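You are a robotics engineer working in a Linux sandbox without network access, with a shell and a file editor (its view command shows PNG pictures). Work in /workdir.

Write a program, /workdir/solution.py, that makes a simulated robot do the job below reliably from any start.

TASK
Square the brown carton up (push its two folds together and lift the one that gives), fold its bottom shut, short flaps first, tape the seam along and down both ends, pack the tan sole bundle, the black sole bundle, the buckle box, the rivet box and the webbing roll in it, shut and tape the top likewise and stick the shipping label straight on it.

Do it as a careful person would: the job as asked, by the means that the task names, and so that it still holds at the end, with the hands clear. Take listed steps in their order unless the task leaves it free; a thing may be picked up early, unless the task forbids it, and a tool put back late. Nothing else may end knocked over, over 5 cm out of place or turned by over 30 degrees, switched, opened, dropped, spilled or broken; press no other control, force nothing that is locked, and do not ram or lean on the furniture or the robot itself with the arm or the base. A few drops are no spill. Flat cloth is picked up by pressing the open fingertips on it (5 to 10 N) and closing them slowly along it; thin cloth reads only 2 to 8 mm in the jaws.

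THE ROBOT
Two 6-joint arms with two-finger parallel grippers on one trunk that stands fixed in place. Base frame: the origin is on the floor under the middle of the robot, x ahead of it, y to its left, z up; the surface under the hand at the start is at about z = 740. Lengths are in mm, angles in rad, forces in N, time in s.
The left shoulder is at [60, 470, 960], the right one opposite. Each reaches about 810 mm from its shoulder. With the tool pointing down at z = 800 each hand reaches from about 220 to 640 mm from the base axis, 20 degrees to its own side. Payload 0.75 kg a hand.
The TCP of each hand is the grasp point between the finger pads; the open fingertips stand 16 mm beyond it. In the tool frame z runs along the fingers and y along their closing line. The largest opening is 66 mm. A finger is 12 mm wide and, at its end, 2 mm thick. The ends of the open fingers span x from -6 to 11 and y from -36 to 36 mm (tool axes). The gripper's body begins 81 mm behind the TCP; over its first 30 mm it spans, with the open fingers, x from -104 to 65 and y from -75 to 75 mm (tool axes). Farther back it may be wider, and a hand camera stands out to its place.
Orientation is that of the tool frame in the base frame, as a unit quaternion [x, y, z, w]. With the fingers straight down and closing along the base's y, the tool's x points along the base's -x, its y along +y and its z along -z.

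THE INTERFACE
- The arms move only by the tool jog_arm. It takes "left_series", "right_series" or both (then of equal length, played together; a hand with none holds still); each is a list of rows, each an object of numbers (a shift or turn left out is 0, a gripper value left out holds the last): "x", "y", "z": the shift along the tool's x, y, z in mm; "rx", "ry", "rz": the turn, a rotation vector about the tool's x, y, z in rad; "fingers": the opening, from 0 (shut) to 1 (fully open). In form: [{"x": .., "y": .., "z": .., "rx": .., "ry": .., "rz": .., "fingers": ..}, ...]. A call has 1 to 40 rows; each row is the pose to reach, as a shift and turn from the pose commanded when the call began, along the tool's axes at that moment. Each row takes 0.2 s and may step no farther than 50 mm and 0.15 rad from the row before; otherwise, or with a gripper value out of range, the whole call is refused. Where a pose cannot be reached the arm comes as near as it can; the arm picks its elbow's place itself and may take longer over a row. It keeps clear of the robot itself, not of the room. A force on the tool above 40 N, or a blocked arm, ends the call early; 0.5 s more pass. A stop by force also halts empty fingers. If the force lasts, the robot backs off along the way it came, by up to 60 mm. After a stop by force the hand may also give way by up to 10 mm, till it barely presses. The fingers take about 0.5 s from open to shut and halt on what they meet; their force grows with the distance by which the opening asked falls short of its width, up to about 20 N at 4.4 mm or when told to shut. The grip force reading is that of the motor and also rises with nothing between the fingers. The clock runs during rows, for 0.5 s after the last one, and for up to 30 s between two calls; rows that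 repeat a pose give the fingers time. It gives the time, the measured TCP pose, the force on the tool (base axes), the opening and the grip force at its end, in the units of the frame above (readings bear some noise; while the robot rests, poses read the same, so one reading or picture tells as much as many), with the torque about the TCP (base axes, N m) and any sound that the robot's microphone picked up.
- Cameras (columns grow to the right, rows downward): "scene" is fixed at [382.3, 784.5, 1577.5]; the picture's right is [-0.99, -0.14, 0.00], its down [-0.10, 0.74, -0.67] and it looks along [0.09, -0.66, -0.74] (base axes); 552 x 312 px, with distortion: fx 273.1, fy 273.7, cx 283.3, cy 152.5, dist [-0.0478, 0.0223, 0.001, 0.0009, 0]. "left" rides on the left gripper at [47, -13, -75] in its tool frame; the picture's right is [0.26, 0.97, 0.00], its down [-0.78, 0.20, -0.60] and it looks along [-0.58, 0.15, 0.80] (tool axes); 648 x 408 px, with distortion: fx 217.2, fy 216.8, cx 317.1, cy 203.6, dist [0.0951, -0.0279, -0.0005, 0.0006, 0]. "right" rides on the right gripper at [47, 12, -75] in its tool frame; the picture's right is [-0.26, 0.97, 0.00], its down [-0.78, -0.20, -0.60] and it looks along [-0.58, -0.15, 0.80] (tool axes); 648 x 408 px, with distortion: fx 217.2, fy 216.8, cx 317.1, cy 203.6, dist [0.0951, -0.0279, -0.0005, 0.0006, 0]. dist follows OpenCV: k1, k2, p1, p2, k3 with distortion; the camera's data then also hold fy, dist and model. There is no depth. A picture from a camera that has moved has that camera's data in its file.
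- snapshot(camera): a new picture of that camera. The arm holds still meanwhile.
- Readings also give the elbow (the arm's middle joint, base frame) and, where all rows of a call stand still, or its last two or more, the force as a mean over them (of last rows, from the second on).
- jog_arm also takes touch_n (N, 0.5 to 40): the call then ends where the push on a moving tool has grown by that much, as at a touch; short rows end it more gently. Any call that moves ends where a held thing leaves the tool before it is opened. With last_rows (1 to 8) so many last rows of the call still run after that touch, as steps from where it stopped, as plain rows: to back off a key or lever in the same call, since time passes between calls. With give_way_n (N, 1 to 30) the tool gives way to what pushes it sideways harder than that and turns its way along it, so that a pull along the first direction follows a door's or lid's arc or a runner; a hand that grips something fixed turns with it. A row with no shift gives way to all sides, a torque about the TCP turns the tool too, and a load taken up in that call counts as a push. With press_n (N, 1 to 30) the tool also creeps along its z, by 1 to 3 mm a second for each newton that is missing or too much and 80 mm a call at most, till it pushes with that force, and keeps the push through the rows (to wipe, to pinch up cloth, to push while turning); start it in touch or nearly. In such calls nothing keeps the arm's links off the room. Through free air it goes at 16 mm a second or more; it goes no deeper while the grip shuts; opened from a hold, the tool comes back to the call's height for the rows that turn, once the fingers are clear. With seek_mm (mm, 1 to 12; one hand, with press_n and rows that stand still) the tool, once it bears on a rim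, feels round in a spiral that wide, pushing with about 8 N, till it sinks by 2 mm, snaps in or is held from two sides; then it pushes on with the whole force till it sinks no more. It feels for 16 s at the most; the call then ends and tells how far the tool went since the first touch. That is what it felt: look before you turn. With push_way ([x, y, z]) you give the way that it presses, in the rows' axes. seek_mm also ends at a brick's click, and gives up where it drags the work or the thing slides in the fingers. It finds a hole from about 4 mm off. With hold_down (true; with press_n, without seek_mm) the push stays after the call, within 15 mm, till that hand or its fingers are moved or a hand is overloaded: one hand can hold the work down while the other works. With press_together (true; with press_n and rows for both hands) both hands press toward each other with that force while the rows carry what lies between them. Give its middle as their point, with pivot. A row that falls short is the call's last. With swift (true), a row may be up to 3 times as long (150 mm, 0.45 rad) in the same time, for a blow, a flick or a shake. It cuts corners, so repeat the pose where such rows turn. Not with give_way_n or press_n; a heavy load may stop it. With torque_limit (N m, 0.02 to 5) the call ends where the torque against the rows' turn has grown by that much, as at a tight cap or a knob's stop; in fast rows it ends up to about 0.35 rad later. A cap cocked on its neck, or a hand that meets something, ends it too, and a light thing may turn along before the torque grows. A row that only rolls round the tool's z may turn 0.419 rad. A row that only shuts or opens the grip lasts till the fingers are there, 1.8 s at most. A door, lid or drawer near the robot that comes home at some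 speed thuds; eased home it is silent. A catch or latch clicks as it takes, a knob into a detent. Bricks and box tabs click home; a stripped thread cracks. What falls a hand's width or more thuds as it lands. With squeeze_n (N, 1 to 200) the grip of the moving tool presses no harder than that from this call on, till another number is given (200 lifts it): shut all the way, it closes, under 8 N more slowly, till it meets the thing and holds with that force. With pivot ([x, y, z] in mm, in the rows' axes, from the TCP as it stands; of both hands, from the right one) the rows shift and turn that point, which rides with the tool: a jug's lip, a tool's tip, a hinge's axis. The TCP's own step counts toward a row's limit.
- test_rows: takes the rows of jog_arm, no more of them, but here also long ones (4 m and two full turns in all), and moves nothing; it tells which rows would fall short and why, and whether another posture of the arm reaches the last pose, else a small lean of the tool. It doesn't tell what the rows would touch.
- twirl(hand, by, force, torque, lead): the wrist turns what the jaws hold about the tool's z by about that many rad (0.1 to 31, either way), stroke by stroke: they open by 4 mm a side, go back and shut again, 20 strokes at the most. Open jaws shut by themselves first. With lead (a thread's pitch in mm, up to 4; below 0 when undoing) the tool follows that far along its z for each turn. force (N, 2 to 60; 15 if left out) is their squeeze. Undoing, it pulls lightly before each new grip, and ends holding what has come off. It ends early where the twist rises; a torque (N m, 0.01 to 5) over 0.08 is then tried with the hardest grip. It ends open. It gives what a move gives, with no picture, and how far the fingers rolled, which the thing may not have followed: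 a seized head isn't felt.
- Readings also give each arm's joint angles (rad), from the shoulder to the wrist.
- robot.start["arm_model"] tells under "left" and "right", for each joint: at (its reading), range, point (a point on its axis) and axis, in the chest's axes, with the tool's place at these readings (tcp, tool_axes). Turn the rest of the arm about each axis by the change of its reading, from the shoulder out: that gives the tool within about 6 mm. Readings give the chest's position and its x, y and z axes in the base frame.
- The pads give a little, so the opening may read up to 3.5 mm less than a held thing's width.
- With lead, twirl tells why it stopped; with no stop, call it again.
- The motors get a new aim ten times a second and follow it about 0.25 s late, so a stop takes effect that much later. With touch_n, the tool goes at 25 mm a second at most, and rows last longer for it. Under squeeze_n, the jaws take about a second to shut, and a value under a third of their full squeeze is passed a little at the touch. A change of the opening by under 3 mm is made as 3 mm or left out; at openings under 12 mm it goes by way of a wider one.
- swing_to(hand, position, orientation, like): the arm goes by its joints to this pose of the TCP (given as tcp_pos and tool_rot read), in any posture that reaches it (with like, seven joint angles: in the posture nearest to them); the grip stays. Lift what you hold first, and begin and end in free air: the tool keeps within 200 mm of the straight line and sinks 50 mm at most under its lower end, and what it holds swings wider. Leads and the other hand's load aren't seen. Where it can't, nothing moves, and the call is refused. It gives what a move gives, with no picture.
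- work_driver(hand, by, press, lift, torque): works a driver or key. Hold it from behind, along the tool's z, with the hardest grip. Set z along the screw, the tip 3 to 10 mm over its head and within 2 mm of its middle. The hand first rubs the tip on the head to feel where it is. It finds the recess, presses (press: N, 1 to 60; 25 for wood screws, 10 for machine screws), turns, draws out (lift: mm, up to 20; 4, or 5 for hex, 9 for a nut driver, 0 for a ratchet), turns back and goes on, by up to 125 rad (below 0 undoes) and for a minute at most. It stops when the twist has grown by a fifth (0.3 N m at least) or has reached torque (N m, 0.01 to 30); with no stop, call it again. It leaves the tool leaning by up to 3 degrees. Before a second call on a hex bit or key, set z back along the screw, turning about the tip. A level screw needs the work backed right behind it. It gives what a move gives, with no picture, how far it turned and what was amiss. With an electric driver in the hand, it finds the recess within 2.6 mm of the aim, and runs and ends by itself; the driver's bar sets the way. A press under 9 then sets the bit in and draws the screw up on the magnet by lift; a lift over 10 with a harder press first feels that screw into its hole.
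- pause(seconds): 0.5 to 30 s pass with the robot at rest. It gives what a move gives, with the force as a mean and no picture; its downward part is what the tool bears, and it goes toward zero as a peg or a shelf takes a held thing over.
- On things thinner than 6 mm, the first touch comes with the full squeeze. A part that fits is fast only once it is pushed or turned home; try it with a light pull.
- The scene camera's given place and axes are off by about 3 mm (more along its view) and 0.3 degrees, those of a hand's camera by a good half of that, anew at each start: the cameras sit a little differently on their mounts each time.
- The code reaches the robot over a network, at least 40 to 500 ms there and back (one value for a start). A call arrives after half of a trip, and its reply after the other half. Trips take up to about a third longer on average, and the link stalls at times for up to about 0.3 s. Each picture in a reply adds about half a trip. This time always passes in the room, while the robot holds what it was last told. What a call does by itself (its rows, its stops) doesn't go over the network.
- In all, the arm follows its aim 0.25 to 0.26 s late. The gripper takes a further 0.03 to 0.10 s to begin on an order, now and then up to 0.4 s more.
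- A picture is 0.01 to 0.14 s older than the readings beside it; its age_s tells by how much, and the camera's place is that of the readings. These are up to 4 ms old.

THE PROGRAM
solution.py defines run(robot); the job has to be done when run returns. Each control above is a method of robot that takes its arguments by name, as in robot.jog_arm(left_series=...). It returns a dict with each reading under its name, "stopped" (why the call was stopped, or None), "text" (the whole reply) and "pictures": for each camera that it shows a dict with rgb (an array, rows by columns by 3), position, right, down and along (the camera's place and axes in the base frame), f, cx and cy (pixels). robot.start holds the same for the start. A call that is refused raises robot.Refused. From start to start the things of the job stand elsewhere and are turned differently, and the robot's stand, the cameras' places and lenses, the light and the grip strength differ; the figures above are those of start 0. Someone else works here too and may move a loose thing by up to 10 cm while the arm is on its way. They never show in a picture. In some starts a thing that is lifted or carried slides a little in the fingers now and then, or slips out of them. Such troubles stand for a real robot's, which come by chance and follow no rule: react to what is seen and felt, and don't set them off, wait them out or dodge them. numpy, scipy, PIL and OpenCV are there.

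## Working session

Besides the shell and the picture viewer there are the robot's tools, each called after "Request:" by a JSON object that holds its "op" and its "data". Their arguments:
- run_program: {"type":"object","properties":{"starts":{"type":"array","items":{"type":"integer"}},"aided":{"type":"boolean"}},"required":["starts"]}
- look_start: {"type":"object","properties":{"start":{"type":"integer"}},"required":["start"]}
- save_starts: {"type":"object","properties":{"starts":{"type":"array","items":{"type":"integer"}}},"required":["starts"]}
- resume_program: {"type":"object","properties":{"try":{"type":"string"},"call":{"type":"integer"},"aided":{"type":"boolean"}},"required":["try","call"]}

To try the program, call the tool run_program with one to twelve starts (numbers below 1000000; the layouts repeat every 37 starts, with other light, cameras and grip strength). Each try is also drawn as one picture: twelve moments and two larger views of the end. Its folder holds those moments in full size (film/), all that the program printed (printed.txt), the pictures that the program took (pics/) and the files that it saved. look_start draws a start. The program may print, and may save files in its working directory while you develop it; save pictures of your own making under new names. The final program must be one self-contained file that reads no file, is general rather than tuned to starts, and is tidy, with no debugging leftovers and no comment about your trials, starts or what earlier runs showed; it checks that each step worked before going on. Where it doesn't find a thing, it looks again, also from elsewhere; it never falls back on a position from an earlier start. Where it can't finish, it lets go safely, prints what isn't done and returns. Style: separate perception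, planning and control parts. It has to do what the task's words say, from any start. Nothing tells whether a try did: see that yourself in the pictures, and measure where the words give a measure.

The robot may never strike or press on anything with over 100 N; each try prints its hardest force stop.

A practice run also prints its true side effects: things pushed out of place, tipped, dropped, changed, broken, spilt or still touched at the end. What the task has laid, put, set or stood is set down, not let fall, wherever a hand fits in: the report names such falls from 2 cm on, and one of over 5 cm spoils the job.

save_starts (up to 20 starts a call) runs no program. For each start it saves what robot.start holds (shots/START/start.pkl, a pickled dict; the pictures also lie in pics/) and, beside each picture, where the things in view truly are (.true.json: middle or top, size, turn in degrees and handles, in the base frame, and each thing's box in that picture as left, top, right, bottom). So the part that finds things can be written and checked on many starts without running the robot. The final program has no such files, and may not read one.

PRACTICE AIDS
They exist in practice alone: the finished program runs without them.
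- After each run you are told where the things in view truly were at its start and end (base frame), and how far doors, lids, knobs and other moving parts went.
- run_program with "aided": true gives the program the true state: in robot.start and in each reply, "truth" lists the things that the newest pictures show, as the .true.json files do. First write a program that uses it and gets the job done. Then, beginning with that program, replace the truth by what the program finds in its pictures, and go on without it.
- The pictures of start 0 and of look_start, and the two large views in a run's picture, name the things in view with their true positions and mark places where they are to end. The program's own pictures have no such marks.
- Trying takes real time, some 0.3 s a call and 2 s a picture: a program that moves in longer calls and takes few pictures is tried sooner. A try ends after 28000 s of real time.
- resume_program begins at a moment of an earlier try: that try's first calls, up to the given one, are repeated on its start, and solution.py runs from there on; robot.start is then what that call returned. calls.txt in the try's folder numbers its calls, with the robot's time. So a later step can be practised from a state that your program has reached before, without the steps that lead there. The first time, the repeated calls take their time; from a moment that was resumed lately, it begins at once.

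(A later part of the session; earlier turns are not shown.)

```bash
cd /workdir && cat src/kin.py src/percept.py
```

```text
import numpy as np
import cv2
from scipy.optimize import least_squares
from scipy.spatial.transform import Rotation

# ======================================================================
# Geometry.  Poses are 4 x 4 matrices in mm; angles are degrees, except joint angles.
# ======================================================================

SIDE = {'left': 1.0, 'right': -1.0}
OTHER = {'left': 'right', 'right': 'left'}
UPPER_ARM, FOREARM, HAND, ELBOW_OFFSET, REACH = 305.8, 300.0, 199.7, 0.1965, 596.0
TIP = 16.0
JOINT_RANGE = np.array([[-3.054, 3.054], [-1.815, 1.221], [0.035, 3.106],
                        [-3.054, 3.054], [-1.832, 2.199], [-3.054, 3.054]])


class Trouble(Exception):
    """A step cannot be carried out or did not work."""


def vec(*values):
    return np.array(values, float)


def unit(v):
    return np.asarray(v, float) / np.linalg.norm(v)


def cos(degrees):
    return np.cos(np.radians(degrees))


def sin(degrees):
    return np.sin(np.radians(degrees))


def wrap(angle, period=360.0):
    return (angle + period / 2) % period - period / 2


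def shift(x=0.0, y=0.0, z=0.0):
    T = np.eye(4)
    T[:3, 3] = x, y, z
    return T


def spin(axis, degrees):
    T = np.eye(4)
    a, b = (axis + 1) % 3, (axis + 2) % 3
    T[a, a] = T[b, b] = cos(degrees)
    T[b, a] = sin(degrees)
    T[a, b] = -T[b, a]
    return T


def rx(degrees):
    return spin(0, degrees)


def ry(degrees):
    return spin(1, degrees)


def rz(degrees):
    return spin(2, degrees)


def frame(R, p):
    T = np.eye(4)
    T[:3, :3], T[:3, 3] = R, p
    return T


def inv(T):
    return frame(T[:3, :3].T, -T[:3, :3].T @ T[:3, 3])


def place(T, points):
    return np.asarray(points, float) @ T[:3, :3].T + T[:3, 3]


def nudge(six):
    """The pose for a shift and a rotation vector."""
    return frame(cv2.Rodrigues(np.array(six[3:], float))[0], six[:3])


def as_six(T):
    return np.r_[T[:3, 3], Rotation.from_matrix(T[:3, :3]).as_rotvec()]


def heading(T):
    return float(np.degrees(np.arctan2(T[1, 0], T[0, 0])))


def tool(point, fingers, camera, back=TIP):
    """The tool pose with the fingertips at a point, pointing along `fingers`, camera side towards `camera`."""
    z = unit(fingers)
    x = unit(np.asarray(camera, float) - z * np.dot(camera, z))
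    return frame(np.column_stack([x, np.cross(z, x), z]), np.asarray(point, float) - back * z)


def tip_of(T):
    return T[:3, 3] + TIP * T[:3, 2]


def shoulder(side):
    return vec(60.0, 470.0 * SIDE[side], 960.0)


def chain(side, q):
    """Frames of the upper arm, forearm, rolled forearm and tool for six joint angles."""
    s, d = -SIDE[side], np.degrees(q)
    upper = shift(*shoulder(side)) @ rz(s * d[0]) @ ry(d[1] + np.degrees(ELBOW_OFFSET))
    fore = upper @ shift(z=UPPER_ARM) @ ry(d[2] - np.degrees(ELBOW_OFFSET))
    wrist = fore @ shift(z=FOREARM) @ rz(s * d[3])
    return upper, fore, wrist, wrist @ ry(d[4]) @ rz(s * d[5]) @ shift(z=HAND)


def forward(side, q):
    return chain(side, q)[3]


def inverse(side, T):
    """Both wrist solutions (elbow up) for a tool pose; none when it is out of reach."""
    s = -SIDE[side]
    w = T[:3, 3] - T[:3, 2] * HAND - shoulder(side)
    reach = np.linalg.norm(w)
    if not 120 < reach < REACH:
        return []
    c = (reach ** 2 - UPPER_ARM ** 2 - FOREARM ** 2) / (2 * UPPER_ARM * FOREARM)
    bend = np.arccos(c)
    upper = np.arctan2(np.hypot(w[0], w[1]), w[2]) - np.arctan2(FOREARM * np.sin(bend), UPPER_ARM + FOREARM * c)
    waist = np.arctan2(w[1], w[0])
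    M = (rz(np.degrees(waist)) @ ry(np.degrees(upper + bend))).T @ frame(T[:3, :3], 0)
    pitch = np.arccos(np.clip(M[2, 2], -1, 1))
    return [vec(s * waist, upper - ELBOW_OFFSET, bend + ELBOW_OFFSET, s * np.arctan2(k * M[1, 2], k * M[0, 2]),
                k * pitch, s * np.arctan2(k * M[2, 1], -k * M[2, 0])) for k in (1, -1)]


def nearest_posture(side, T, q):
    """The joint angles for a pose that follow on from q without a jump, or None."""
    found = [q + wrap(a - q, 2 * np.pi) for a in inverse(side, T)]
    return min(found, key=lambda a: np.abs(a - q).sum()) if found else None


def joint_margin(q):
    return float(min((q - JOINT_RANGE[:, 0]).min(), (JOINT_RANGE[:, 1] - q).min()))


def posture(side, T):
    """The joint angles for a pose with the wrist bent the usual way."""
    found = inverse(side, T)
    if not found or joint_margin(found[0]) < 0.03:
        raise Trouble(f'the {side} arm cannot reach {np.round(T[:3, 3])}')
    return found[0]


def joint_axes(side, q):
    """Axis and a point of each joint, the link frames, for six joint angles."""
    upper, fore, wrist, hand = links = chain(side, q)
    s = -SIDE[side]
    axes = np.array([vec(0, 0, s), upper[:3, 1], upper[:3, 1], s * fore[:3, 2], wrist[:3, 1], s * hand[:3, 2]])
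    return axes, np.array([T[:3, 3] for T in (upper, upper, fore, wrist, wrist, wrist)]), links


def gravity_levers(side, q):
    """For each joint, the gravity torque of a unit lever along the upper arm, forearm, tool z and tool x."""
    axes, _, (upper, fore, _, hand) = joint_axes(side, q)
    along = np.array([upper[:3, 2], fore[:3, 2], hand[:3, 2], hand[:3, 0]])
    levers = axes @ np.cross(along, vec(0, 0, -1)).T
    levers[2:, 0] = levers[3:, 1] = 0
    return levers


def between(A, B, share, about=TIP):
    """A pose part of the way from A to B, with the point `about` mm beyond the TCP going straight."""
    A, B = A @ shift(z=about), B @ shift(z=about)
    return A @ nudge(as_six(inv(A) @ B) * share) @ shift(z=-about)


# ======================================================================
# Perception: box models fitted to outlines in the pictures
# ======================================================================

TABLE_Z = 740.0
TABLE_COLOUR = vec(134, 172, 139)
CELL = 5.0
GRID = np.dstack(np.meshgrid(np.arange(100, 900, CELL), np.arange(-760, 760, CELL), indexing='ij'))
WORK_AREA = (np.abs(GRID[..., 0] - 490) < 240) & (np.abs(GRID[..., 1]) < 620)
CUBE = np.array([[x, y, z] for x in (0, 1) for y in (0, 1) for z in (0, 1)], float)
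CUBE_EDGES = [(a, b) for a in range(8) for b in range(a) if np.abs(CUBE[a] - CUBE[b]).sum() == 1]


def block(T, low, high):
    """The eight corners of a box that spans from low to high in the frame T."""
    return place(T, np.asarray(low) + CUBE * (np.asarray(high) - np.asarray(low)))


def ramp(value, low, high):
    return np.clip((value - low) / (high - low), 0, 1)


def finger_solids(T, width):
    """The two fingers of a gripper at the tool pose T."""
    solids = []
    for sign in (1, -1):
        section = [(-6, 11, 0, 2, TIP), (-16, 22, 0, 24, -42), (-16, 30, 0, 28, -62), (-16, 30, 0, 28, -72)]
        solids.append(place(T, [(x, sign * (width / 2 + y), z)
                                for x0, x1, y0, y1, z in section for x in (x0, x1) for y in (y0, y1)]))
    return solids


def hand_solids(T, width):
    """Fingers, rail, both cameras and motor housing."""
    return finger_solids(T, width) + [block(T, (-25, -76, -112), (25, 76, -80)), block(T, (25, -35, -125), (66, 35, -72)),
                                      block(T, (-105, -30, -152), (-25, 30, -92)), block(T, (-32, -38, -205), (32, 38, -112))]


def limb_solids(side, q):
    upper, fore, wrist, _ = chain(side, q)
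    return [block(upper, (-75, -50, -60), (45, 50, UPPER_ARM + 35)), block(fore, (-32, -48, -35), (32, 48, FOREARM + 30)),
            block(shift(*shoulder(side)), (-100, -100, -130), (100, 100, 0))]


class View:
    """A picture, its camera, and how strongly each pixel shows each colour."""

    def __init__(self, picture, balance=None):
        self.pose = frame(np.column_stack([picture[k] for k in ('right', 'down', 'along')]), picture['position'])
        self.lens = np.array([[picture['f'], 0, picture['cx']], [0, picture['fy'], picture['cy']], [0, 0, 1]])
        self.dist = np.array(picture['dist'], float)
        self.rgb = picture['rgb'].astype(np.float32)
        self.shape = self.rgb.shape[:2]
        self.hidden = np.zeros(self.shape, np.uint8)
        self.balance = self.table_balance() if balance is None else balance
        self.rgb *= self.balance.astype(np.float32)
        soft = np.log(cv2.GaussianBlur(self.rgb, (0, 0), 0.7) + 6)
        self.r, self.b, self.light = soft[..., 0] - soft[..., 1], soft[..., 2] - soft[..., 1], soft[..., 1]
        self.maps = {}

    def table_balance(self):
        """Channel gains that give the green table top its usual colour."""
        colours = self.from_above(self.rgb)[0][WORK_AREA]
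        red, green, blue = colours.T
        table = (green > 1.1 * red) & (green > 1.08 * blue) & (green < 1.5 * red) & (green > 60)
        return TABLE_COLOUR / np.median(colours[table], axis=0) if table.sum() > 200 else np.ones(3)

    def colour(self, name):
        if name not in self.maps:
            self.maps[name] = COLOURS[name](self.r, self.b, self.light).astype(np.float32)
        return self.maps[name]

    def project(self, points, pose=None):
        """Pixels of points, and which of them lie within the lens's field."""
        local = place(inv(self.pose if pose is None else pose), points)
        x, y = (local[:, :2] / np.maximum(local[:, 2:], 1.0)).T
        radius = np.hypot(x, y)
        ahead = (local[:, 2] > 5) & (radius < 1.85)
        r2 = np.minimum(radius, 1.85) ** 2
        k1, k2, p1, p2, k3 = self.dist
        gain = 1 + r2 * (k1 + r2 * (k2 + r2 * k3))
        u = x * gain + ahead * (2 * p1 * x * y + p2 * (r2 + 2 * x * x))
        v = y * gain + ahead * (p1 * (r2 + 2 * y * y) + 2 * p2 * x * y)
        return np.column_stack([u, v]) * self.lens.diagonal()[:2] + self.lens[:2, 2], ahead

    def rays(self, pixels):
        flat = cv2.undistortPointsIter(np.array(pixels, float).reshape(-1, 1, 2), self.lens, self.dist, None, None,
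                                       (cv2.TERM_CRITERIA_COUNT, 25, 0))[:, 0]
        return np.column_stack([flat, np.ones(len(flat))]) @ self.pose[:3, :3].T

    def at_height(self, pixels, z):
        rays = self.rays(pixels)
        return self.pose[:3, 3] + rays * ((z - self.pose[2, 3]) / np.minimum(rays[:, 2], -1e-3))[:, None]

    def sample(self, image, pixels, outside=0):
        """Interpolated image values at a two-dimensional array of pixels."""
        pixels = np.clip(pixels, -50, 2000).astype(np.float32)
        return cv2.remap(image, pixels[..., 0], pixels[..., 1], cv2.INTER_LINEAR, borderValue=outside)

    def from_above(self, image, z=TABLE_Z, grid=GRID):
        """An image resampled on a level grid, and where that grid is seen."""
        pixels, ahead = self.project(np.dstack([grid, np.full(grid.shape[:2], z)]).reshape(-1, 3))
        pixels = np.where(ahead[:, None], pixels, -50).reshape(grid.shape)
        return self.sample(image, pixels), self.sample(self.hidden, pixels, 1) == 0

    def paint(self, image, solid, value):
        """Fill the outline of a convex solid."""
        pairs = CUBE_EDGES if len(solid) == 8 else [(a, b) for a in range(len(solid)) for b in range(a)]
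        a, b = solid[np.array(pairs).T]
        points = (a + (b - a) * np.linspace(0, 1, 7)[:, None, None]).reshape(-1, 3)
        points = points[place(inv(self.pose), points)[:, 2] > 5]
        if len(points) > 2:
            pixels = np.clip(self.project(points)[0], -3000, 3000)
            cv2.fillConvexPoly(image, cv2.convexHull(np.round(pixels * 8).astype(np.int32)), value, shift=3)

    def hide(self, solids, margin=3):
        mask = np.zeros(self.shape, np.uint8)
        for solid in solids:
            self.paint(mask, solid, 1)
        self.hidden |= cv2.dilate(mask, np.ones((2 * margin + 1,) * 2, np.uint8))

    def outline(self, solids, spacing=7.0):
        """Points on the joint outline of some boxes, as weights of their corners, with outward normals."""
        corners = np.concatenate(solids)
        ends = np.array([(8 * k + a, 8 * k + b) for k in range(len(solids)) for a, b in CUBE_EDGES])
        pixels = np.clip(self.project(corners)[0], -200, 900)
        counts = np.clip(np.linalg.norm(pixels[ends[:, 0]] - pixels[ends[:, 1]], axis=1) // spacing, 0, 40).astype(int)
        pairs = np.repeat(ends, counts, axis=0)
        if not len(pairs):
            return pairs, np.zeros(0), np.zeros((0, 2))
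        share = np.concatenate([(np.arange(n) + 0.5) / n for n in counts if n])
        (here, ahead), (on, _) = (self.project(along_edges(corners, pairs, share + d)) for d in (0, 0.002))
        normal = (on - here)[:, ::-1] * [1, -1]
        normal /= np.linalg.norm(normal, axis=1, keepdims=True) + 1e-9
        covered = np.zeros(self.shape, np.uint8)
        for solid in solids:
            self.paint(covered, solid, 255)
        sides = self.sample(covered, here[:, None] + normal[:, None] * vec(-2, 2)[:, None]).astype(float)
        normal *= np.sign(sides[:, 0] - sides[:, 1])[:, None]
        keep = (ahead & (np.abs(sides[:, 0] - sides[:, 1]) > 200)
                & (self.sample(self.hidden, here[:, None], 1)[:, 0] == 0))
        outermost = keep.copy()
        for k in np.flatnonzero(keep):
            gap = (here[keep] - here[k])
            outward = gap @ normal[k]
            beside = np.abs(gap @ (normal[k, ::-1] * [1, -1])) < spacing
            outermost[k] = not np.any(beside & (outward > 0.05) & (outward < 4) & (normal[keep] @ normal[k] > 0.99)
                                      & np.any(pairs[keep] != pairs[k], axis=1))
        return pairs[outermost], share[outermost], normal[outermost]

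    def find_steps(self, colour, pixels, normal, reach):
        """Where the colour ends along each normal, and whether that step is clear."""
        side = max(3, min(int(reach) // 2, 8))
        steps = np.arange(-reach - side, reach + side + 1)
        line = pixels[:, None] + normal[:, None] * steps[:, None]
        seen = self.sample(self.hidden, line, 1) == 0
        level = np.cumsum(np.pad((self.sample(self.colour(colour), line) - 0.5) * seen, ((0, 0), (1, 0))), axis=1)
        cut = np.arange(side, len(steps) - side + 1)
        contrast = (2 * level[:, cut] - level[:, cut - side] - level[:, cut + side]) / side
        best = (contrast - 0.25 * ((steps[cut] - 0.5) / reach) ** 2).argmax(axis=1)
        rough = pixels + normal * (steps[cut][best] - 0.5)[:, None]
        strip = self.sample(self.rgb, rough[:, None] + normal[:, None] * np.arange(-3, 3.1, 0.5)[:, None])
        inner, outer = strip[:, :2].mean(axis=1), strip[:, -2:].mean(axis=1)
        step = inner - outer
        mix = np.einsum('nkc,nc->nk', strip[:, 2:-2] - outer[:, None], step) / ((step ** 2).sum(axis=1)[:, None] + 1)
        fine = np.clip((np.clip(mix, -0.2, 1.2) - 0.5).sum(axis=1) * 0.5, -1.5, 1.5)
        return rough + normal * fine[:, None], contrast[np.arange(len(best)), best] > 0.6


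COLOURS = {
    'card': lambda r, b, light: ramp(r - b, 0.16, 0.3) * ramp(r, -0.06, 0.03) * ramp(r, 0.55, 0.42),
    'board': lambda r, b, light: 1 - ramp(np.minimum(-r, -b), 0.04, 0.13),
    'table': lambda r, b, light: ramp(np.minimum(-r, -b), 0.04, 0.13),
< truncated lines 355-363 >
...t parameters until the model's outlines lie on the colour steps in the views.

    `model(p)` lists (colour, boxes); `cameras(p)`, if given, lists the views' poses.  Returns the
    parameters and, for each view and part, how many outline points were looked at and how many agree."""
    guess = np.array(guess, float)
    p = guess.copy()
    for reach in reaches:
        parts, marks = model(p), []
        for v, view in enumerate(views):
            view.pose = cameras(p)[v] if cameras else view.pose
            for k, (colour, solids) in enumerate(parts):
                pairs, share, normal = view.outline(solids)
                if len(pairs):
                    pixels = view.project(along_edges(np.concatenate(solids), pairs, share))[0]
                    found, clear = view.find_steps(colour, pixels, normal, reach)
                    marks.append((v, k, len(pairs), pairs[clear], share[clear], normal[clear], found[clear]))

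        def misses(p):
            corners = [np.concatenate(solids) for _, solids in model(p)]
            poses = cameras(p) if cameras else [None] * len(views)
            return [((views[v].project(along_edges(corners[k], pairs, share), poses[v])[0] - found) * normal).sum(axis=1)
                    for v, k, _, pairs, share, normal, found in marks] + [np.zeros(0)]

        for _ in range(2):
            miss = np.concatenate(misses(p))
            slopes = np.column_stack([(np.concatenate(misses(p + d)) - miss) * 100 for d in np.diag(spread) / 100])
            move, scale = np.zeros(len(p)), max(0.7, reach / 6)
            for _ in range(8):
                weight = 0.2 / (1 + ((miss + slopes @ move) / scale) ** 2) ** 2 / scale ** 2
                move = -np.linalg.solve(slopes.T @ (slopes * weight[:, None]) + np.eye(len(p)),
                                        slopes.T @ (weight * miss) + (p - guess) / spread)
            p = p + move * spread
    tally = np.zeros((len(views), len(parts), 2))
    for (v, k, count, *_), miss in zip(marks, misses(p)):
        tally[v, k] = count, (np.abs(miss) < 1.5).sum()
    for v, view in enumerate(views):
        view.pose = cameras(p)[v] if cameras else view.pose
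    return p, tally


# The carton's frame: origin under the middle of its front wall's outside; x from the bottom to the top
# opening, y along that wall towards the fold it shares with the left wall, z into the tube.
CARD, LENGTH, WIDTH, HEIGHT, FLAP = 3.5, 220.0, 160.0, 101.0, 80.0


def wall_frames(shear):
    """For each wall a frame on the middle of its inner face (y along it, z into the tube) and its span."""
    side = vec(0, -WIDTH * cos(shear), WIDTH * sin(shear))
    return {'front': (shift(z=CARD), LENGTH),
            'left': (shift(*(side / 2 + vec(0, LENGTH / 2, CARD))) @ rx(180 - shear), WIDTH),
            'back': (shift(*(side + vec(0, 0, CARD))) @ rx(180), LENGTH),
            'right': (shift(*(side / 2 + vec(0, -LENGTH / 2, CARD))) @ rx(-shear), WIDTH)}


def carton_plates(shear, flaps=None):
    """Walls and flaps by name; shear is 90 for a square tube, a flap's angle is 90 when it is shut."""
    plates = {}
    for name, (T, span) in wall_frames(shear).items():
        half = HEIGHT / 2 - (CARD if span == WIDTH else 0)
        plates[name] = block(T, (-half, -span / 2, -CARD), (half, span / 2, 0))
        for end in ('bottom', 'top'):
            hinge = crease(shear, end, name) @ ry((flaps or {}).get((end, name), 0.0))
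            plates[end, name] = block(hinge, (-CARD / 2, 2 - span / 2, 0), (CARD / 2, span / 2 - 2, FLAP))
    return plates


def crease(shear, end, name):
    """A frame on the middle of a flap's crease: x towards the inside of the carton, z along the upright flap."""
    T, span = wall_frames(shear)[name]
    sign = -1 if end == 'bottom' else 1
    half = HEIGHT / 2 - (CARD if span == WIDTH else 0)
    return T @ shift(sign * half, 0, -CARD / 2) @ frame(np.column_stack([(0, 0, 1), (0, -sign, 0), (sign, 0, 0)]), 0)


def level(x, y, yaw, z=TABLE_Z):
    return shift(x, y, z) @ rz(yaw)


def evidence(views, colour, z=TABLE_Z, grid=GRID):
    """On a level grid: towards 1 where the views show the colour, towards -1 where not, 0 where unseen."""
    votes, count = np.zeros(grid.shape[:2]), np.zeros(grid.shape[:2])
    for view in views:
        value, seen = view.from_above(view.colour(colour), z, grid)
        votes += (2 * value - 1) * seen
        count += seen
    return (votes / (count + 0.3)).astype(np.float32)


def within(middle, size, grid=GRID):
    """The grid cells inside a rectangle."""
    local = (grid - middle[:2]) @ rz(middle[2])[:2, :2]
    return np.all(np.abs(local) < np.asarray(size) / 2, axis=-1)


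def best_rectangle(votes, size, allowed=True, rim=20.0, yaws=range(-90, 90, 4), grid=GRID):
    """The place (x, y, yaw) where a rectangle is best filled and its rim is not, and a score up to 1."""
    cell = grid[1, 0, 0] - grid[0, 0, 0]
    half = np.array(size) / 2
    span = np.ceil((np.linalg.norm(half) + rim) / cell)
    x, y = np.mgrid[-span:span + 1, -span:span + 1] * cell
    best = (-1.0, None)
    for yaw in yaws:
        beyond = np.maximum(np.abs(x * cos(yaw) + y * sin(yaw)) - half[0], np.abs(y * cos(yaw) - x * sin(yaw)) - half[1])
        inside, outside = beyond < 0, (beyond >= 0) & (beyond < rim)
        kernel = (inside / inside.sum() - outside / outside.sum()).astype(np.float32) / 2
        score = np.where(allowed, cv2.filter2D(votes, -1, kernel, borderType=cv2.BORDER_CONSTANT), -1)
        at = np.unravel_index(score.argmax(), score.shape)
        best = max(best, (float(score[at]), np.r_[grid[at], yaw]), key=lambda found: found[0])
    return best[1], best[0]


FLAT = carton_plates(2.0)
FLAT_SIZE = (HEIGHT + 2 * FLAP, LENGTH + WIDTH)
BOARD_SIZES = {'right': (300.0, 240.0), 'left': (340.0, 280.0)}


def flat_solids(middle):
    return [place(level(*middle) @ shift(y=WIDTH / 2), plate) for plate in FLAT.values()]


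def board_solid(side, middle):
    half = np.array(BOARD_SIZES[side]) / 2
    return block(level(*middle), (*-half, 0), (*half, 9))


def slot_depth(views, middle):
    """How dark the slots between the upper flaps are, if the flat carton lies this way round."""
    depths = []
    for sign in (1, -1):
        x, y = np.meshgrid(sign * np.arange(62, 120, 4.0), np.arange(16, 45, 1.0), indexing='ij')
        grid = place(level(*middle), np.dstack([x, y, 0 * x]))[..., :2]
        for view in views:
            light, seen = view.from_above(view.light, TABLE_Z + 12, grid)
            if seen.all():
                profile = light.mean(axis=0)
                depths.append(np.median(profile) - profile[8:-8].min())
    return np.mean(depths) if depths else 0.0


def right_way_round(views, middle):
    """The flat carton's middle and yaw, with the bottom flaps towards its -x."""
    x, y, yaw = middle
    return max((vec(x, y, wrap(yaw + turn)) for turn in (0, 180)), key=lambda way: slot_depth(views, way))


class Eyes:
    """Makes views out of pictures, allowing for the joints' and the cameras' errors."""

    JOINT_SPREAD = vec(0.35, 0.3, 0.35, 0.9, 1.3, 4.0)
    MOUNT_SPREAD = vec(1.6, 1.6, 1.6, 0.2, 0.2, 0.2)
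    SCENE_SPREAD = vec(3.0, 3.0, 5.0, 0.35, 0.35, 0.35)

    def __init__(self, arms):
        self.arms = arms
        self.mounts = {camera: np.zeros(6) for camera in ('left', 'right', 'scene')}
        self.balances = {}

    def view(self, camera, picture):
        view = View(picture, self.balances.get(camera))
        view.camera, view.read_pose = camera, view.pose
        view.joints = {side: arm.q.copy() for side, arm in self.arms.items()}
        for side, arm in self.arms.items():
            if side == camera:
                view.hide(finger_solids(forward(side, arm.q), arm.width))
        view.pose = self.true_pose(view, {side: arm.offset for side, arm in self.arms.items()}, self.mounts)
        for side, arm in self.arms.items():
            if side != camera:
                view.hide(hand_solids(arm.pose, arm.width) + limb_solids(side, arm.q))
        return view

    @staticmethod
    def true_pose(view, offsets, mounts):
        mount = mounts[view.camera]
        pose = view.read_pose @ nudge(np.r_[mount[:3], np.radians(mount[3:])])
        if view.camera in SIDE:
            q = view.joints[view.camera]
            pose = forward(view.camera, q + offsets[view.camera]) @ inv(forward(view.camera, q)) @ pose
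        return pose

    def wrist_rolls(self, views):
        """The roll error of each wrist that makes all views agree best about where the table shows."""
        offsets = {side: np.zeros(6) for side in SIDE}

        def votes(view):
            view.pose = self.true_pose(view, offsets, self.mounts)
            return evidence([view], 'table')[WORK_AREA]

        fixed = 2 * sum(votes(view) for view in views if view.camera == 'scene')
        for side in SIDE:
            def agreement(roll):
                offsets[side][5] = np.radians(roll)
                own = [votes(view) for view in views if view.camera == side]
                return np.sum((fixed + sum(own)) ** 2 - sum(v ** 2 for v in own))
            agreement(max(np.arange(-12, 12.1, 1.5), key=agreement))
        return offsets

    def calibrate(self, views):
        """Find the boards, the table's edge and the flat carton, and from them the errors of joints and cameras."""
        rolls = self.wrist_rolls(views)
        card, table = evidence(views, 'card', TABLE_Z + 10), evidence(views, 'table')
        middle, score = best_rectangle(card, FLAT_SIZE, WORK_AREA)
        if score < 0.45:
            raise Trouble('the flat carton is not to be seen')
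        table[within(middle, np.add(FLAT_SIZE, 16))] = 1
        boards = [best_rectangle(-table, size, WORK_AREA & (SIDE[side] * (GRID[..., 1] - middle[1]) > 150))[0]
                  for side, size in BOARD_SIZES.items()]
        rise = np.convolve(table[:, np.abs(GRID[0, :, 1]) < 550].mean(axis=1), vec(1, 1, 1, -1, -1, -1), 'same')
        edge = GRID[5 + rise[5:60].argmax(), 0, 0]
        middle = right_way_round(views, middle)

        def errors(p):
            return ({'left': np.radians(p[11:17]), 'right': np.radians(p[17:23])},
                    {'left': p[23:29], 'right': p[29:35], 'scene': p[35:41]})

        def model(p):
            return [('board', flat_solids(p[:3])), ('board', [board_solid('right', p[3:6])]),
                    ('board', [board_solid('left', p[6:9])]),
                    ('table', [block(level(p[9], 0, p[10]), (0, -500, -0.1), (12, 500, 0))])]

        guess = np.r_[middle, *boards, edge, 0, np.degrees(np.r_[rolls['left'], rolls['right']]), np.zeros(18)]
        spread = np.r_[[20, 20, 6] * 3, 20, 3, self.JOINT_SPREAD, self.JOINT_SPREAD,
                       self.MOUNT_SPREAD, self.MOUNT_SPREAD, self.SCENE_SPREAD]
        p, tally = fit(views, model, guess, spread, (20, 14, 8, 4, 3), lambda p: [self.true_pose(v, *errors(p)) for v in views])
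        for side in SIDE:
            looked, agreed = tally[[view.camera == side for view in views], :3].sum(axis=(0, 1))
            if agreed < max(120, 0.5 * looked):
                raise Trouble(f'the {side} camera does not agree with the other ones')
        offsets, self.mounts = errors(p)
        for camera in self.mounts:
            self.balances[camera] = np.median([view.balance for view in views if view.camera == camera], axis=0)
        return offsets, {'right': p[3:6], 'left': p[6:9]}, level(p[9], 0, p[10]), right_way_round(views, p[:3]), tally


def tube_middle(shear):
    return vec(0, -WIDTH / 2 * cos(shear), CARD + WIDTH / 2 * sin(shear))


class Carton:
    """The carton standing on the table, on its open lower flaps or on its shut ones.

    The yaw is the heading of its long walls towards the left end; `flaps` are the angles of the upper flaps."""

    def __init__(self, x, y, yaw, shear=90.0, legs=True, flaps=None):
        self.x, self.y, self.yaw, self.shear, self.legs = x, y, yaw, shear, legs
        self.flaps = {**dict.fromkeys(('front', 'left', 'back', 'right'), 0.0), **(flaps or {})}
        self.rim = level(x, y, yaw, TABLE_Z + HEIGHT + (FLAP if legs else CARD / 2))
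        self.frame = self.rim @ shift(z=-HEIGHT / 2) @ rz(-90) @ ry(90) @ shift(*-tube_middle(shear))

    def changed(self, flaps=None, **others):
        now = {name: getattr(self, name) for name in ('x', 'y', 'yaw', 'shear', 'legs')}
        return Carton(**{**now, **others}, flaps={**self.flaps, **(flaps or {})})

    def crease(self, name):
        return self.frame @ crease(self.shear, 'bottom', name)

    def solids(self, without=()):
        """Walls and flaps, but for the named upper flaps."""
        angles = {('bottom', name): angle for name, angle in self.flaps.items()}
        return [place(self.frame, plate) for key, plate in carton_plates(self.shear, angles).items()
                if not (key[0] == 'bottom' and key[1] in without or key[0] == 'top' and not self.legs)]


GOODS = {'tan sole bundle': (142, 54, 38), 'black sole bundle': (129, 49, 38), 'buckle box': (75, 48, 36),
         'rivet box': (60, 42, 32), 'webbing roll': (54, 54, 25)}
BOARD_Z, GUN_Z, LABEL_Z = 749.0, 778.0, 824.0


def goods_box(name, T):
    """The box round one of the goods; its frame is under its middle, x along its length."""
    length, width, height = GOODS[name]
    return block(T, (-length / 2, -width / 2, 0), (length / 2, width / 2, height))


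def gun_boxes(U):
    """The gun's frame: origin in the middle of its roller, x towards its nose, y towards the roll, z along the axles."""
    return [block(U, (-160, -10, -29), (-48, 113, 29)), block(U, (-48, -14, -29), (12, 28, 29)),
            block(U, (-296, 21, -17), (-160, 45, 17))]


class Bench:
    """Where the things on the table are."""

    def __init__(self, edge, boards):
        self.edge, self.boards = edge, boards
        self.carton = self.gun = self.label = None
        self.goods = {}

    def obstacles(self, *without):
        """Boxes round everything but the named things and flaps."""
        middle = (self.boards['left'][1] + self.boards['right'][1]) / 2
        found = [block(self.edge, (0, -800, -100), (800, 800, 0)), block(np.eye(4), (-400, -800, 0), (203, 800, 838)),
                 block(self.edge @ shift(488, middle - 10) @ ry(36), (0, -225, 0), (60, 225, 335))]
        found += [board_solid(side, middle) for side, middle in self.boards.items()]
        found += [goods_box(name, T) for name, T in self.goods.items() if name not in without]
        if self.gun is not None and 'gun' not in without:
            found += gun_boxes(self.gun)
        if self.label is not None:
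            found.append(block(self.label, (-34, -61, -76), (88, 61, -3)))
            if 'label' not in without:
                found.append(block(self.label, (-57, -38, -1), (57, 38, 1)))
        if self.carton is not None and 'carton' not in without:
            found += self.carton.solids(without)
        return found
```

```bash
cd /workdir && cat src/plan.py
```

```text
# ======================================================================
# Planning: clearances and hand poses
# ======================================================================

def skin(solid, spacing):
    """Points on the edges and diagonals of a convex solid."""
    pairs = [(a, b) for a in range(len(solid)) for b in range(a)]
    return np.concatenate([np.linspace(solid[a], solid[b], int(np.linalg.norm(solid[a] - solid[b]) / spacing) + 2)
                           for a, b in pairs])


def thinned(points, cell):
    return points[np.unique(np.round(points / cell), axis=0, return_index=True)[1]]


FINGER_SKIN = thinned(skin(finger_solids(np.eye(4), 0)[0], 4.0), 5.0)
BODY_SKIN = thinned(np.concatenate([skin(solid, 9.0) for solid in hand_solids(np.eye(4), 0)[2:]]), 10.0)


def hand_points(T, width, tips=0.0):
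    """Points all over a hand, leaving out the last `tips` mm of the fingers."""
    finger = FINGER_SKIN[FINGER_SKIN[:, 2] <= TIP - tips] + vec(0, width / 2, 0)
    return place(T, np.concatenate([finger, finger * vec(1, -1, 1), BODY_SKIN]))


def gap(points, boxes, enough=60.0):
    """The least distance from some points to some boxes, up to `enough`; below zero inside."""
    low, high, least = points.min(axis=0) - enough, points.max(axis=0) + enough, enough
    for box in boxes:
        if np.all(box.max(axis=0) > low) and np.all(box.min(axis=0) < high):
            edges = box[[4, 2, 1]] - box[0]
            size = np.sqrt((edges ** 2).sum(axis=1))
            beyond = np.abs((edges / size[:, None]) @ (points - box.mean(axis=0)).T) - size[:, None] / 2
            least = min(least, (np.sqrt((np.maximum(beyond, 0) ** 2).sum(axis=0)) + np.minimum(beyond.max(axis=0), 0)).min())
    return least


def hand_boxes(T, width):
    """Boxes that enclose a hand."""
    return hand_solids(T, width)[2:] + [block(T, (-12, -width / 2 - 10, -15), (16, width / 2 + 10, TIP)),
                                        block(T, (-16, -width / 2 - 28, -80), (30, width / 2 + 28, -15))]


def ease(side, poses, obstacles, width, tips=0.0, beat=0.0):
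    """How comfortably an arm takes these poses in turn: 1 with room to spare, below 0 not at all.

    `obstacles` is a list of boxes, or one such list for each pose.  The search ends once it cannot beat `beat`."""
    least, q = 1.0, None
    for T in poses:
        found = inverse(side, T)
        if not found:
            return -np.inf
        q = found[0] if q is None else q + wrap(found[0] - q, 2 * np.pi)
        stretch = np.linalg.norm(T[:3, 3] - HAND * T[:3, 2] - shoulder(side))
        least = min(least, (REACH - stretch) / 20, joint_margin(q) / 0.25 - 0.2, q[4] / 0.25 - 0.3)
    for k, T in enumerate(poses):
        if least > beat:
            boxes = obstacles[k] if obstacles and isinstance(obstacles[0], list) else obstacles
            least = min(least, gap(hand_points(T, width, tips), boxes, 12) / 12)
    return least


def best_of(side, options, poses_of, obstacles, width, tips=0.0):
    """The first option whose poses are comfortable, or else the most comfortable one, and its comfort."""
    best, most = None, 0.0
    for option in options:
        comfort = ease(side, poses_of(option), obstacles, width, tips, most)
        if comfort > most:
            best, most = option, comfort
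        if most >= 1:
            break
    return best, most


def choose(side, options, poses_of, obstacles, width, tips=0.0, what='do that'):
    best, _ = best_of(side, options, poses_of, obstacles, width, tips)
    if best is None:
        raise Trouble(f'the {side} hand has no room to {what}')
    return best


def choose_both(shares, poses_of, obstacles, widths, tips=0.0, what='do that'):
    """An option for each hand such that they also keep clear of each other.

    Each of `shares` gives both hands a list of options; `obstacles` is a list of boxes for each pose."""
    best, most = None, 0.0
    for options, first in ((options, first) for options in shares for first in SIDE):
        one, comfort = best_of(first, options[first], poses_of, obstacles, widths[first], tips)
        if comfort > most:
            both = [boxes + hand_boxes(T, widths[first] + 16) for boxes, T in zip(obstacles, poses_of(one))]
            two, other = best_of(OTHER[first], options[OTHER[first]], poses_of, both, widths[OTHER[first]], tips)
            if min(comfort, other) > most:
                best, most = {first: one, OTHER[first]: two}, min(comfort, other)
        if most >= 0.9:
            break
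    if best is None:
        raise Trouble(f'the hands have no room to {what}')
    print(what, 'comfort', round(most, 2))
    return best


FOREARM_SKIN = thinned(skin(block(np.eye(4), (-32, -48, 0), (32, 48, FOREARM + 30)), 20.0), 25.0)


def home(side):
    """A pose high above the hand's own board, out of the other one's way."""
    return tool((330, 380 * SIDE[side], 1050), (0.1, 0, -1), (-1, 0, 0))


def straight(side, q, T):
    """Joint angles that take the hand straight from q to a pose, or None."""
    start, way = forward(side, q), [q]
    count = int(np.linalg.norm(T[:3, 3] - start[:3, 3]) / 15) + 1
    for k in range(1, count + 1):
        after = nearest_posture(side, between(start, T, k / count), way[-1])
        if after is None or joint_margin(after) < 0.05 or np.abs(after - way[-1]).max() > 0.4:
            return None
        way.append(after)
    return way


def route(side, start, end, shapes, obstacles, room=24.0):
    """Joint angles along a clear way between two postures: a straight way out, and the rest.

    `shapes` are the points that ride with the tool at the start and at the end."""
    def clearance(q, shape):
        _, fore, _, hand = chain(side, q)
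        return min(gap(place(hand, shape), obstacles, room), gap(place(fore, FOREARM_SKIN), obstacles, room))

    def exits(q, shape):
        T, least = forward(side, q), min(clearance(q, shape), 12) - 3
        inward = unit((shoulder(side) - T[:3, 3]) * (1, 1, 0))
        ways = [straight(side, q, shift(*(inward * near + vec(0, 0, up))) @ T @ shift(z=-back))
                for back, up, near in ((0, 0, 0), (0, 45, 0), (45, 0, 0), (0, 100, 0), (100, 0, 0), (50, 100, 0),
                                       (0, 70, 70), (0, 170, 0), (0, 170, 90), (0, 20, 110), (0, 260, 60))]
        ways = [(way, clearance(way[-1], either)) for way in ways if way and all(clearance(q, shape) >= least for q in way[::2])]
        return [(way, margin) for way, margin in ways if margin >= least]

    def sweep(a, b):
        return np.abs(a - b) @ vec(450, 450, 400, 150, 220, 90)

    def clear(a, b, at_a, at_b):
        length = sweep(a, b)
        shares = np.linspace(0, 1, int(length / 25) + 2)
        return all(clearance(a + (b - a) * s, either) >= min(room, at_a + 0.1 * s * length, at_b + 0.1 * (1 - s) * length) - 3
                   for s in shares[np.argsort(np.arange(len(shares)) % 4, kind='stable')])

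    def cost(plan):
        out, via, back, at_a, at_b = plan
        stops = [start, out[-1], *via, back[-1], end]
        return sum(map(sweep, stops, stops[1:])) + 25 * (2 * room - at_a - at_b)

    if clearance(end, shapes[1]) < 0:
        T = forward(side, end); print([(k, round(gap(place(T, shapes[1]), [b]))) for k, b in enumerate(obstacles) if gap(place(T, shapes[1]), [b]) < 5], len(obstacles))
        raise Trouble(f'the {side} hand has no room at {np.round(forward(side, end)[:3, 3])}')
    either = thinned(np.concatenate(shapes), 12.0)
    vias = [[], [posture(side, home(side))], [posture(side, shift(-40, -SIDE[side] * 130, 90) @ home(side))]]
    outs, backs, tried = exits(start, shapes[0]), exits(end, shapes[1]), {}
    plans = [(out, via, back, at_a, at_b) for out, at_a in outs for back, at_b in backs for via in vias]
    for out, via, back, at_a, at_b in sorted(plans, key=cost):
        stops, margins = [out[-1], *via, back[-1]], [at_a, *[room] * len(via), at_b]
        for leg in zip(stops, stops[1:], margins, margins[1:]):
            key = np.r_[leg[0], leg[1]].tobytes()
            tried[key] = tried[key] if key in tried else clear(*leg)
            if not tried[key]:
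                break
        else:
            across = [q for a, b in zip(stops, stops[1:]) for q in np.linspace(a, b, int(sweep(a, b) / 15) + 2)[1:]]
            return out, out[-1:] + across + back[-2::-1]
    raise Trouble(f'the {side} hand finds no clear way to {np.round(forward(side, end)[:3, 3])}')


def pointings(tilts):
    """Ways to point the fingers down, the more upright ones first, as poses with the fingertips at the origin."""
    return [rz(towards) @ ry(-tilt) @ rz(roll) @ tool((0, 0, 0), (0, 0, -1), (-1, 0, 0))
            for tilt in tilts for towards in range(0, 360, 30) for roll in range(0, 360, 45)]


def touching(pointing, point, normal, off=0.0, finger=0.0):
    """A pointing, moved so that the fingertip at the tool's y = `finger` stands `off` before a point of a surface.

    The normal points into the surface."""
    corners = place(pointing, [(x, finger + y, TIP) for x in (-6, 11) for y in ((0, 2 * np.sign(finger)) if finger else (-2, 2))])
    depth = corners @ normal
    leading = np.average(corners, axis=0, weights=np.exp(depth / 2))
    return shift(*(point - leading - normal * (depth.max() - leading @ normal + off))) @ pointing


def pressing(carton, name, angle, pointing, way=1, along=0.0, radius=60.0, off=0.0, width=0.0):
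    """A hand that pushes on a flap's outer face (way 1) or inner face (-1), and the direction of that push.

    A shut hand pushes with its fingertips, an open one straddles the flap and pushes with one pad."""
    F, T = carton.crease(name) @ ry(angle), rz(carton.yaw) @ pointing
    normal, point = way * F[:3, 0], place(F, (-way * CARD / 2, along, radius))
    if not width:
        return touching(T, point, normal, off), normal
    sign = way * np.sign(T[:3, 1] @ carton.crease(name)[:3, 0])
    T, facing = touching(T, point, normal, 0, -sign * width / 2), sign * T[:3, 1]
    past_edge = (place(T, (0, -sign * width / 2, TIP)) - point - (FLAP - radius) * F[:3, 2]) @ facing
    return shift(*(-facing * max(past_edge, 0) - normal * off)) @ T, normal


def astride(tilts=(30, 45, 15), rolls=(0, 15, -15, 30, -30)):
    """Pointings that close across the seam and lean along it."""
    return [rx(roll) @ ry(way * tilt) @ tool((0, 0, 0), (0, 0, -1), (camera, 0, 0))
            for roll in rolls for tilt in tilts for way in (1, -1) for camera in (1, -1)]


DIAGONAL = np.degrees(np.arctan2(WIDTH + 2 * CARD, LENGTH + 2 * CARD))


def straddle(side, shear, tilt, camera, swivel, off=0.0):
    """An open hand with a pad on either side of an upright corner, in a frame whose x runs along the carton's diagonal."""
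    corner = (LENGTH / 2 + CARD + WIDTH / 2 * cos(shear), WIDTH / 2 + CARD, 0)
    wall = 2 * (DIAGONAL + swivel)
    return (rz(90 + 90 * SIDE[side] - DIAGONAL) @ shift(*np.negative(corner)) @ rz(DIAGONAL + swivel)
            @ shift(33 * sin(wall) - off - max(11 * camera * sin(tilt), -6 * camera * sin(tilt)), 33 * cos(wall))
            @ ry(tilt) @ tool((0, 0, 0), (1, 0, 0), (0, 0, camera)))


def hook(side, point, tilt, swivel=0.0, lean=0.0, width=66.0):
    """In the carton's frame: the hand whose outer finger lays its pad's edge against the fold on that side."""
    s = SIDE[side]
    T = rx(-s * lean) @ rz(s * swivel) @ tool((0, 0, 0), (0, -s * sin(tilt), -cos(tilt)), (-1, 0, 0))
    return shift(*point) @ T @ shift(y=-s * width / 2)


def opening_stage(C, shear, heights, slide, back_off=-1.5):
    """Both hooks for a tube opened to `shear`, slid to the right by `slide` times its shrinking, and the diagonal."""
    y = -slide * WIDTH * (1 - cos(shear))
    swivel, lean = np.interp(shear, (10, 16), (0, -90)), np.interp(shear, (12, 40, 90), (0, 5, 50))
    left = hook('left', (-10, y + LENGTH / 2 + CARD * sin(shear) - 6 * sin(swivel) * cos(lean) + back_off,
                         heights[0] + 4 * sin(lean)), 15, swivel, lean)
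    right = hook('right', (-10, y - LENGTH / 2 - WIDTH * cos(shear) - back_off,
                           heights[1] + WIDTH * (sin(shear) - sin(2)) - np.interp(shear, (20, 70), (0, 10))),
                 np.interp(shear, (20, 70), (15, 25)))
    return C @ left, C @ right, C[:3, :3] @ unit((0, LENGTH + WIDTH * cos(shear), -WIDTH * sin(shear)))


def towards_end(carton, name, end):
    """The sign of the way along a flap's crease that leads to the named wall."""
    return np.sign(place(inv(carton.crease(name)), carton.crease(end)[:3, 3])[1])


def flap_grips(carton, name, end, along, radius, tilts):
    """Poses, in a long flap's own frame, that pinch it towards one end and lean that way."""
    way = towards_end(carton, name, end)
    return [tool((0, way * along, radius), (0, -way * sin(tilt), -cos(tilt)), (0, way * camera, 0))
            for tilt in tilts for camera in (1, -1)]


def on_flap(carton, name, grip, angle=None):
    """The hand's pose for a grip on a flap that stands at an angle, or as it is."""
    return carton.crease(name) @ ry(carton.flaps[name] if angle is None else angle) @ grip


def wedge(carton, across, tilt, camera, height):
    """An open hand in the gap between the short flaps, closing along the seam."""
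    return carton.rim @ shift(0, across, height) @ rx(-tilt) @ tool((0, 0, 0), (0, 0, -1), (0, camera, 0))


def carried(start, goal, share):
    """The carton part of the way to another place."""
    return start.changed(**{name: getattr(start, name) + share * (getattr(goal, name) - getattr(start, name))
                            for name in ('x', 'y', 'yaw')})


ROLLER = 12.0
GUN_GRIP = tool((-172, 33, -12), (sin(35), 0, -cos(35)), (1, 0, 0))


def gun_at(along, height, lean):
    """In the rim's frame: the gun with its roller there and its handle leaning forward."""
    return shift(along, 0, height) @ ry(lean) @ frame(np.column_stack([(0, 0, -1), (-1, 0, 0), (0, 1, 0)]), 0)


GRIP_DEPTH = 13.0

# The soles lie crosswise at the ends and the boxes between them, which leaves room to bend the short flaps well in.
# Along and across the seam, height above the floor, height of letting go, and rolls of the hand to choose from.
SLOTS = {'tan sole bundle': (61, 0, 0, 0, (16, 19, 13)), 'black sole bundle': (-58, 0, 0, 0, (-16, -19, -13)),
         'buckle box': (0, -34, 0, 6, (0,)), 'rivet box': (0, 42, 0, 8, (0,)), 'webbing roll': (0, -20, 36, 1, (0,))}


def slot(carton, name):
    along, across, height, _, _ = SLOTS[name]
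    return level(carton.x, carton.y, carton.yaw, TABLE_Z + 2 * CARD) @ level(along, across, -90, height)


def packing(bench, name):
    """How to hold one of the goods (in its own frame), the hand's pose to take it, and its way down into the carton."""
    length, width, height = GOODS[name]
    goal, (*_, drop, rolls) = slot(bench.carton, name), SLOTS[name]
    inward = (bench.carton.rim[:3, 3] - goal[:3, 3]) * (0.2, 0.2, 0)

    def poses(option):
        turn, lean, roll, pitch, off_middle = option
        grip = shift(off_middle, 0, height - GRIP_DEPTH) @ ry(-lean) @ tool((0, 0, 0), (0, 0, -1), (-1, 0, 0))
        lift = max(drop, abs(sin(roll)) * width / 2 + abs(sin(pitch)) * length / 2)
        put = shift(z=lift) @ goal @ rx(roll) @ ry(pitch) @ grip
        return grip, bench.goods[name] @ rz(turn) @ grip, [shift(*inward) @ shift(z=140) @ put, shift(*inward) @ shift(z=55) @ put,
                                                         shift(z=15) @ put, put]

    def checked(option):
        _, take, way = poses(option)
        return [*way[2::-1], take, shift(z=50) @ take]

    options = [(turn, lean, roll, pitch, off_middle) for pitch in (0, 12, 22)[:3 if length < 100 else 1]
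               for off_middle in (0, 10, -10) for lean in (0, 7, -7, 15, 22, 29, 36) for roll in rolls
               for turn in ((0, 180) if length > width else range(0, 360, 30))]
    option, comfort = best_of('right', options, checked, bench.obstacles(name), width + 8, 8)
    print(name, option, comfort)
    if option is None:
        raise Trouble(f'there is no room to pack the {name}')
    return poses(option)
```

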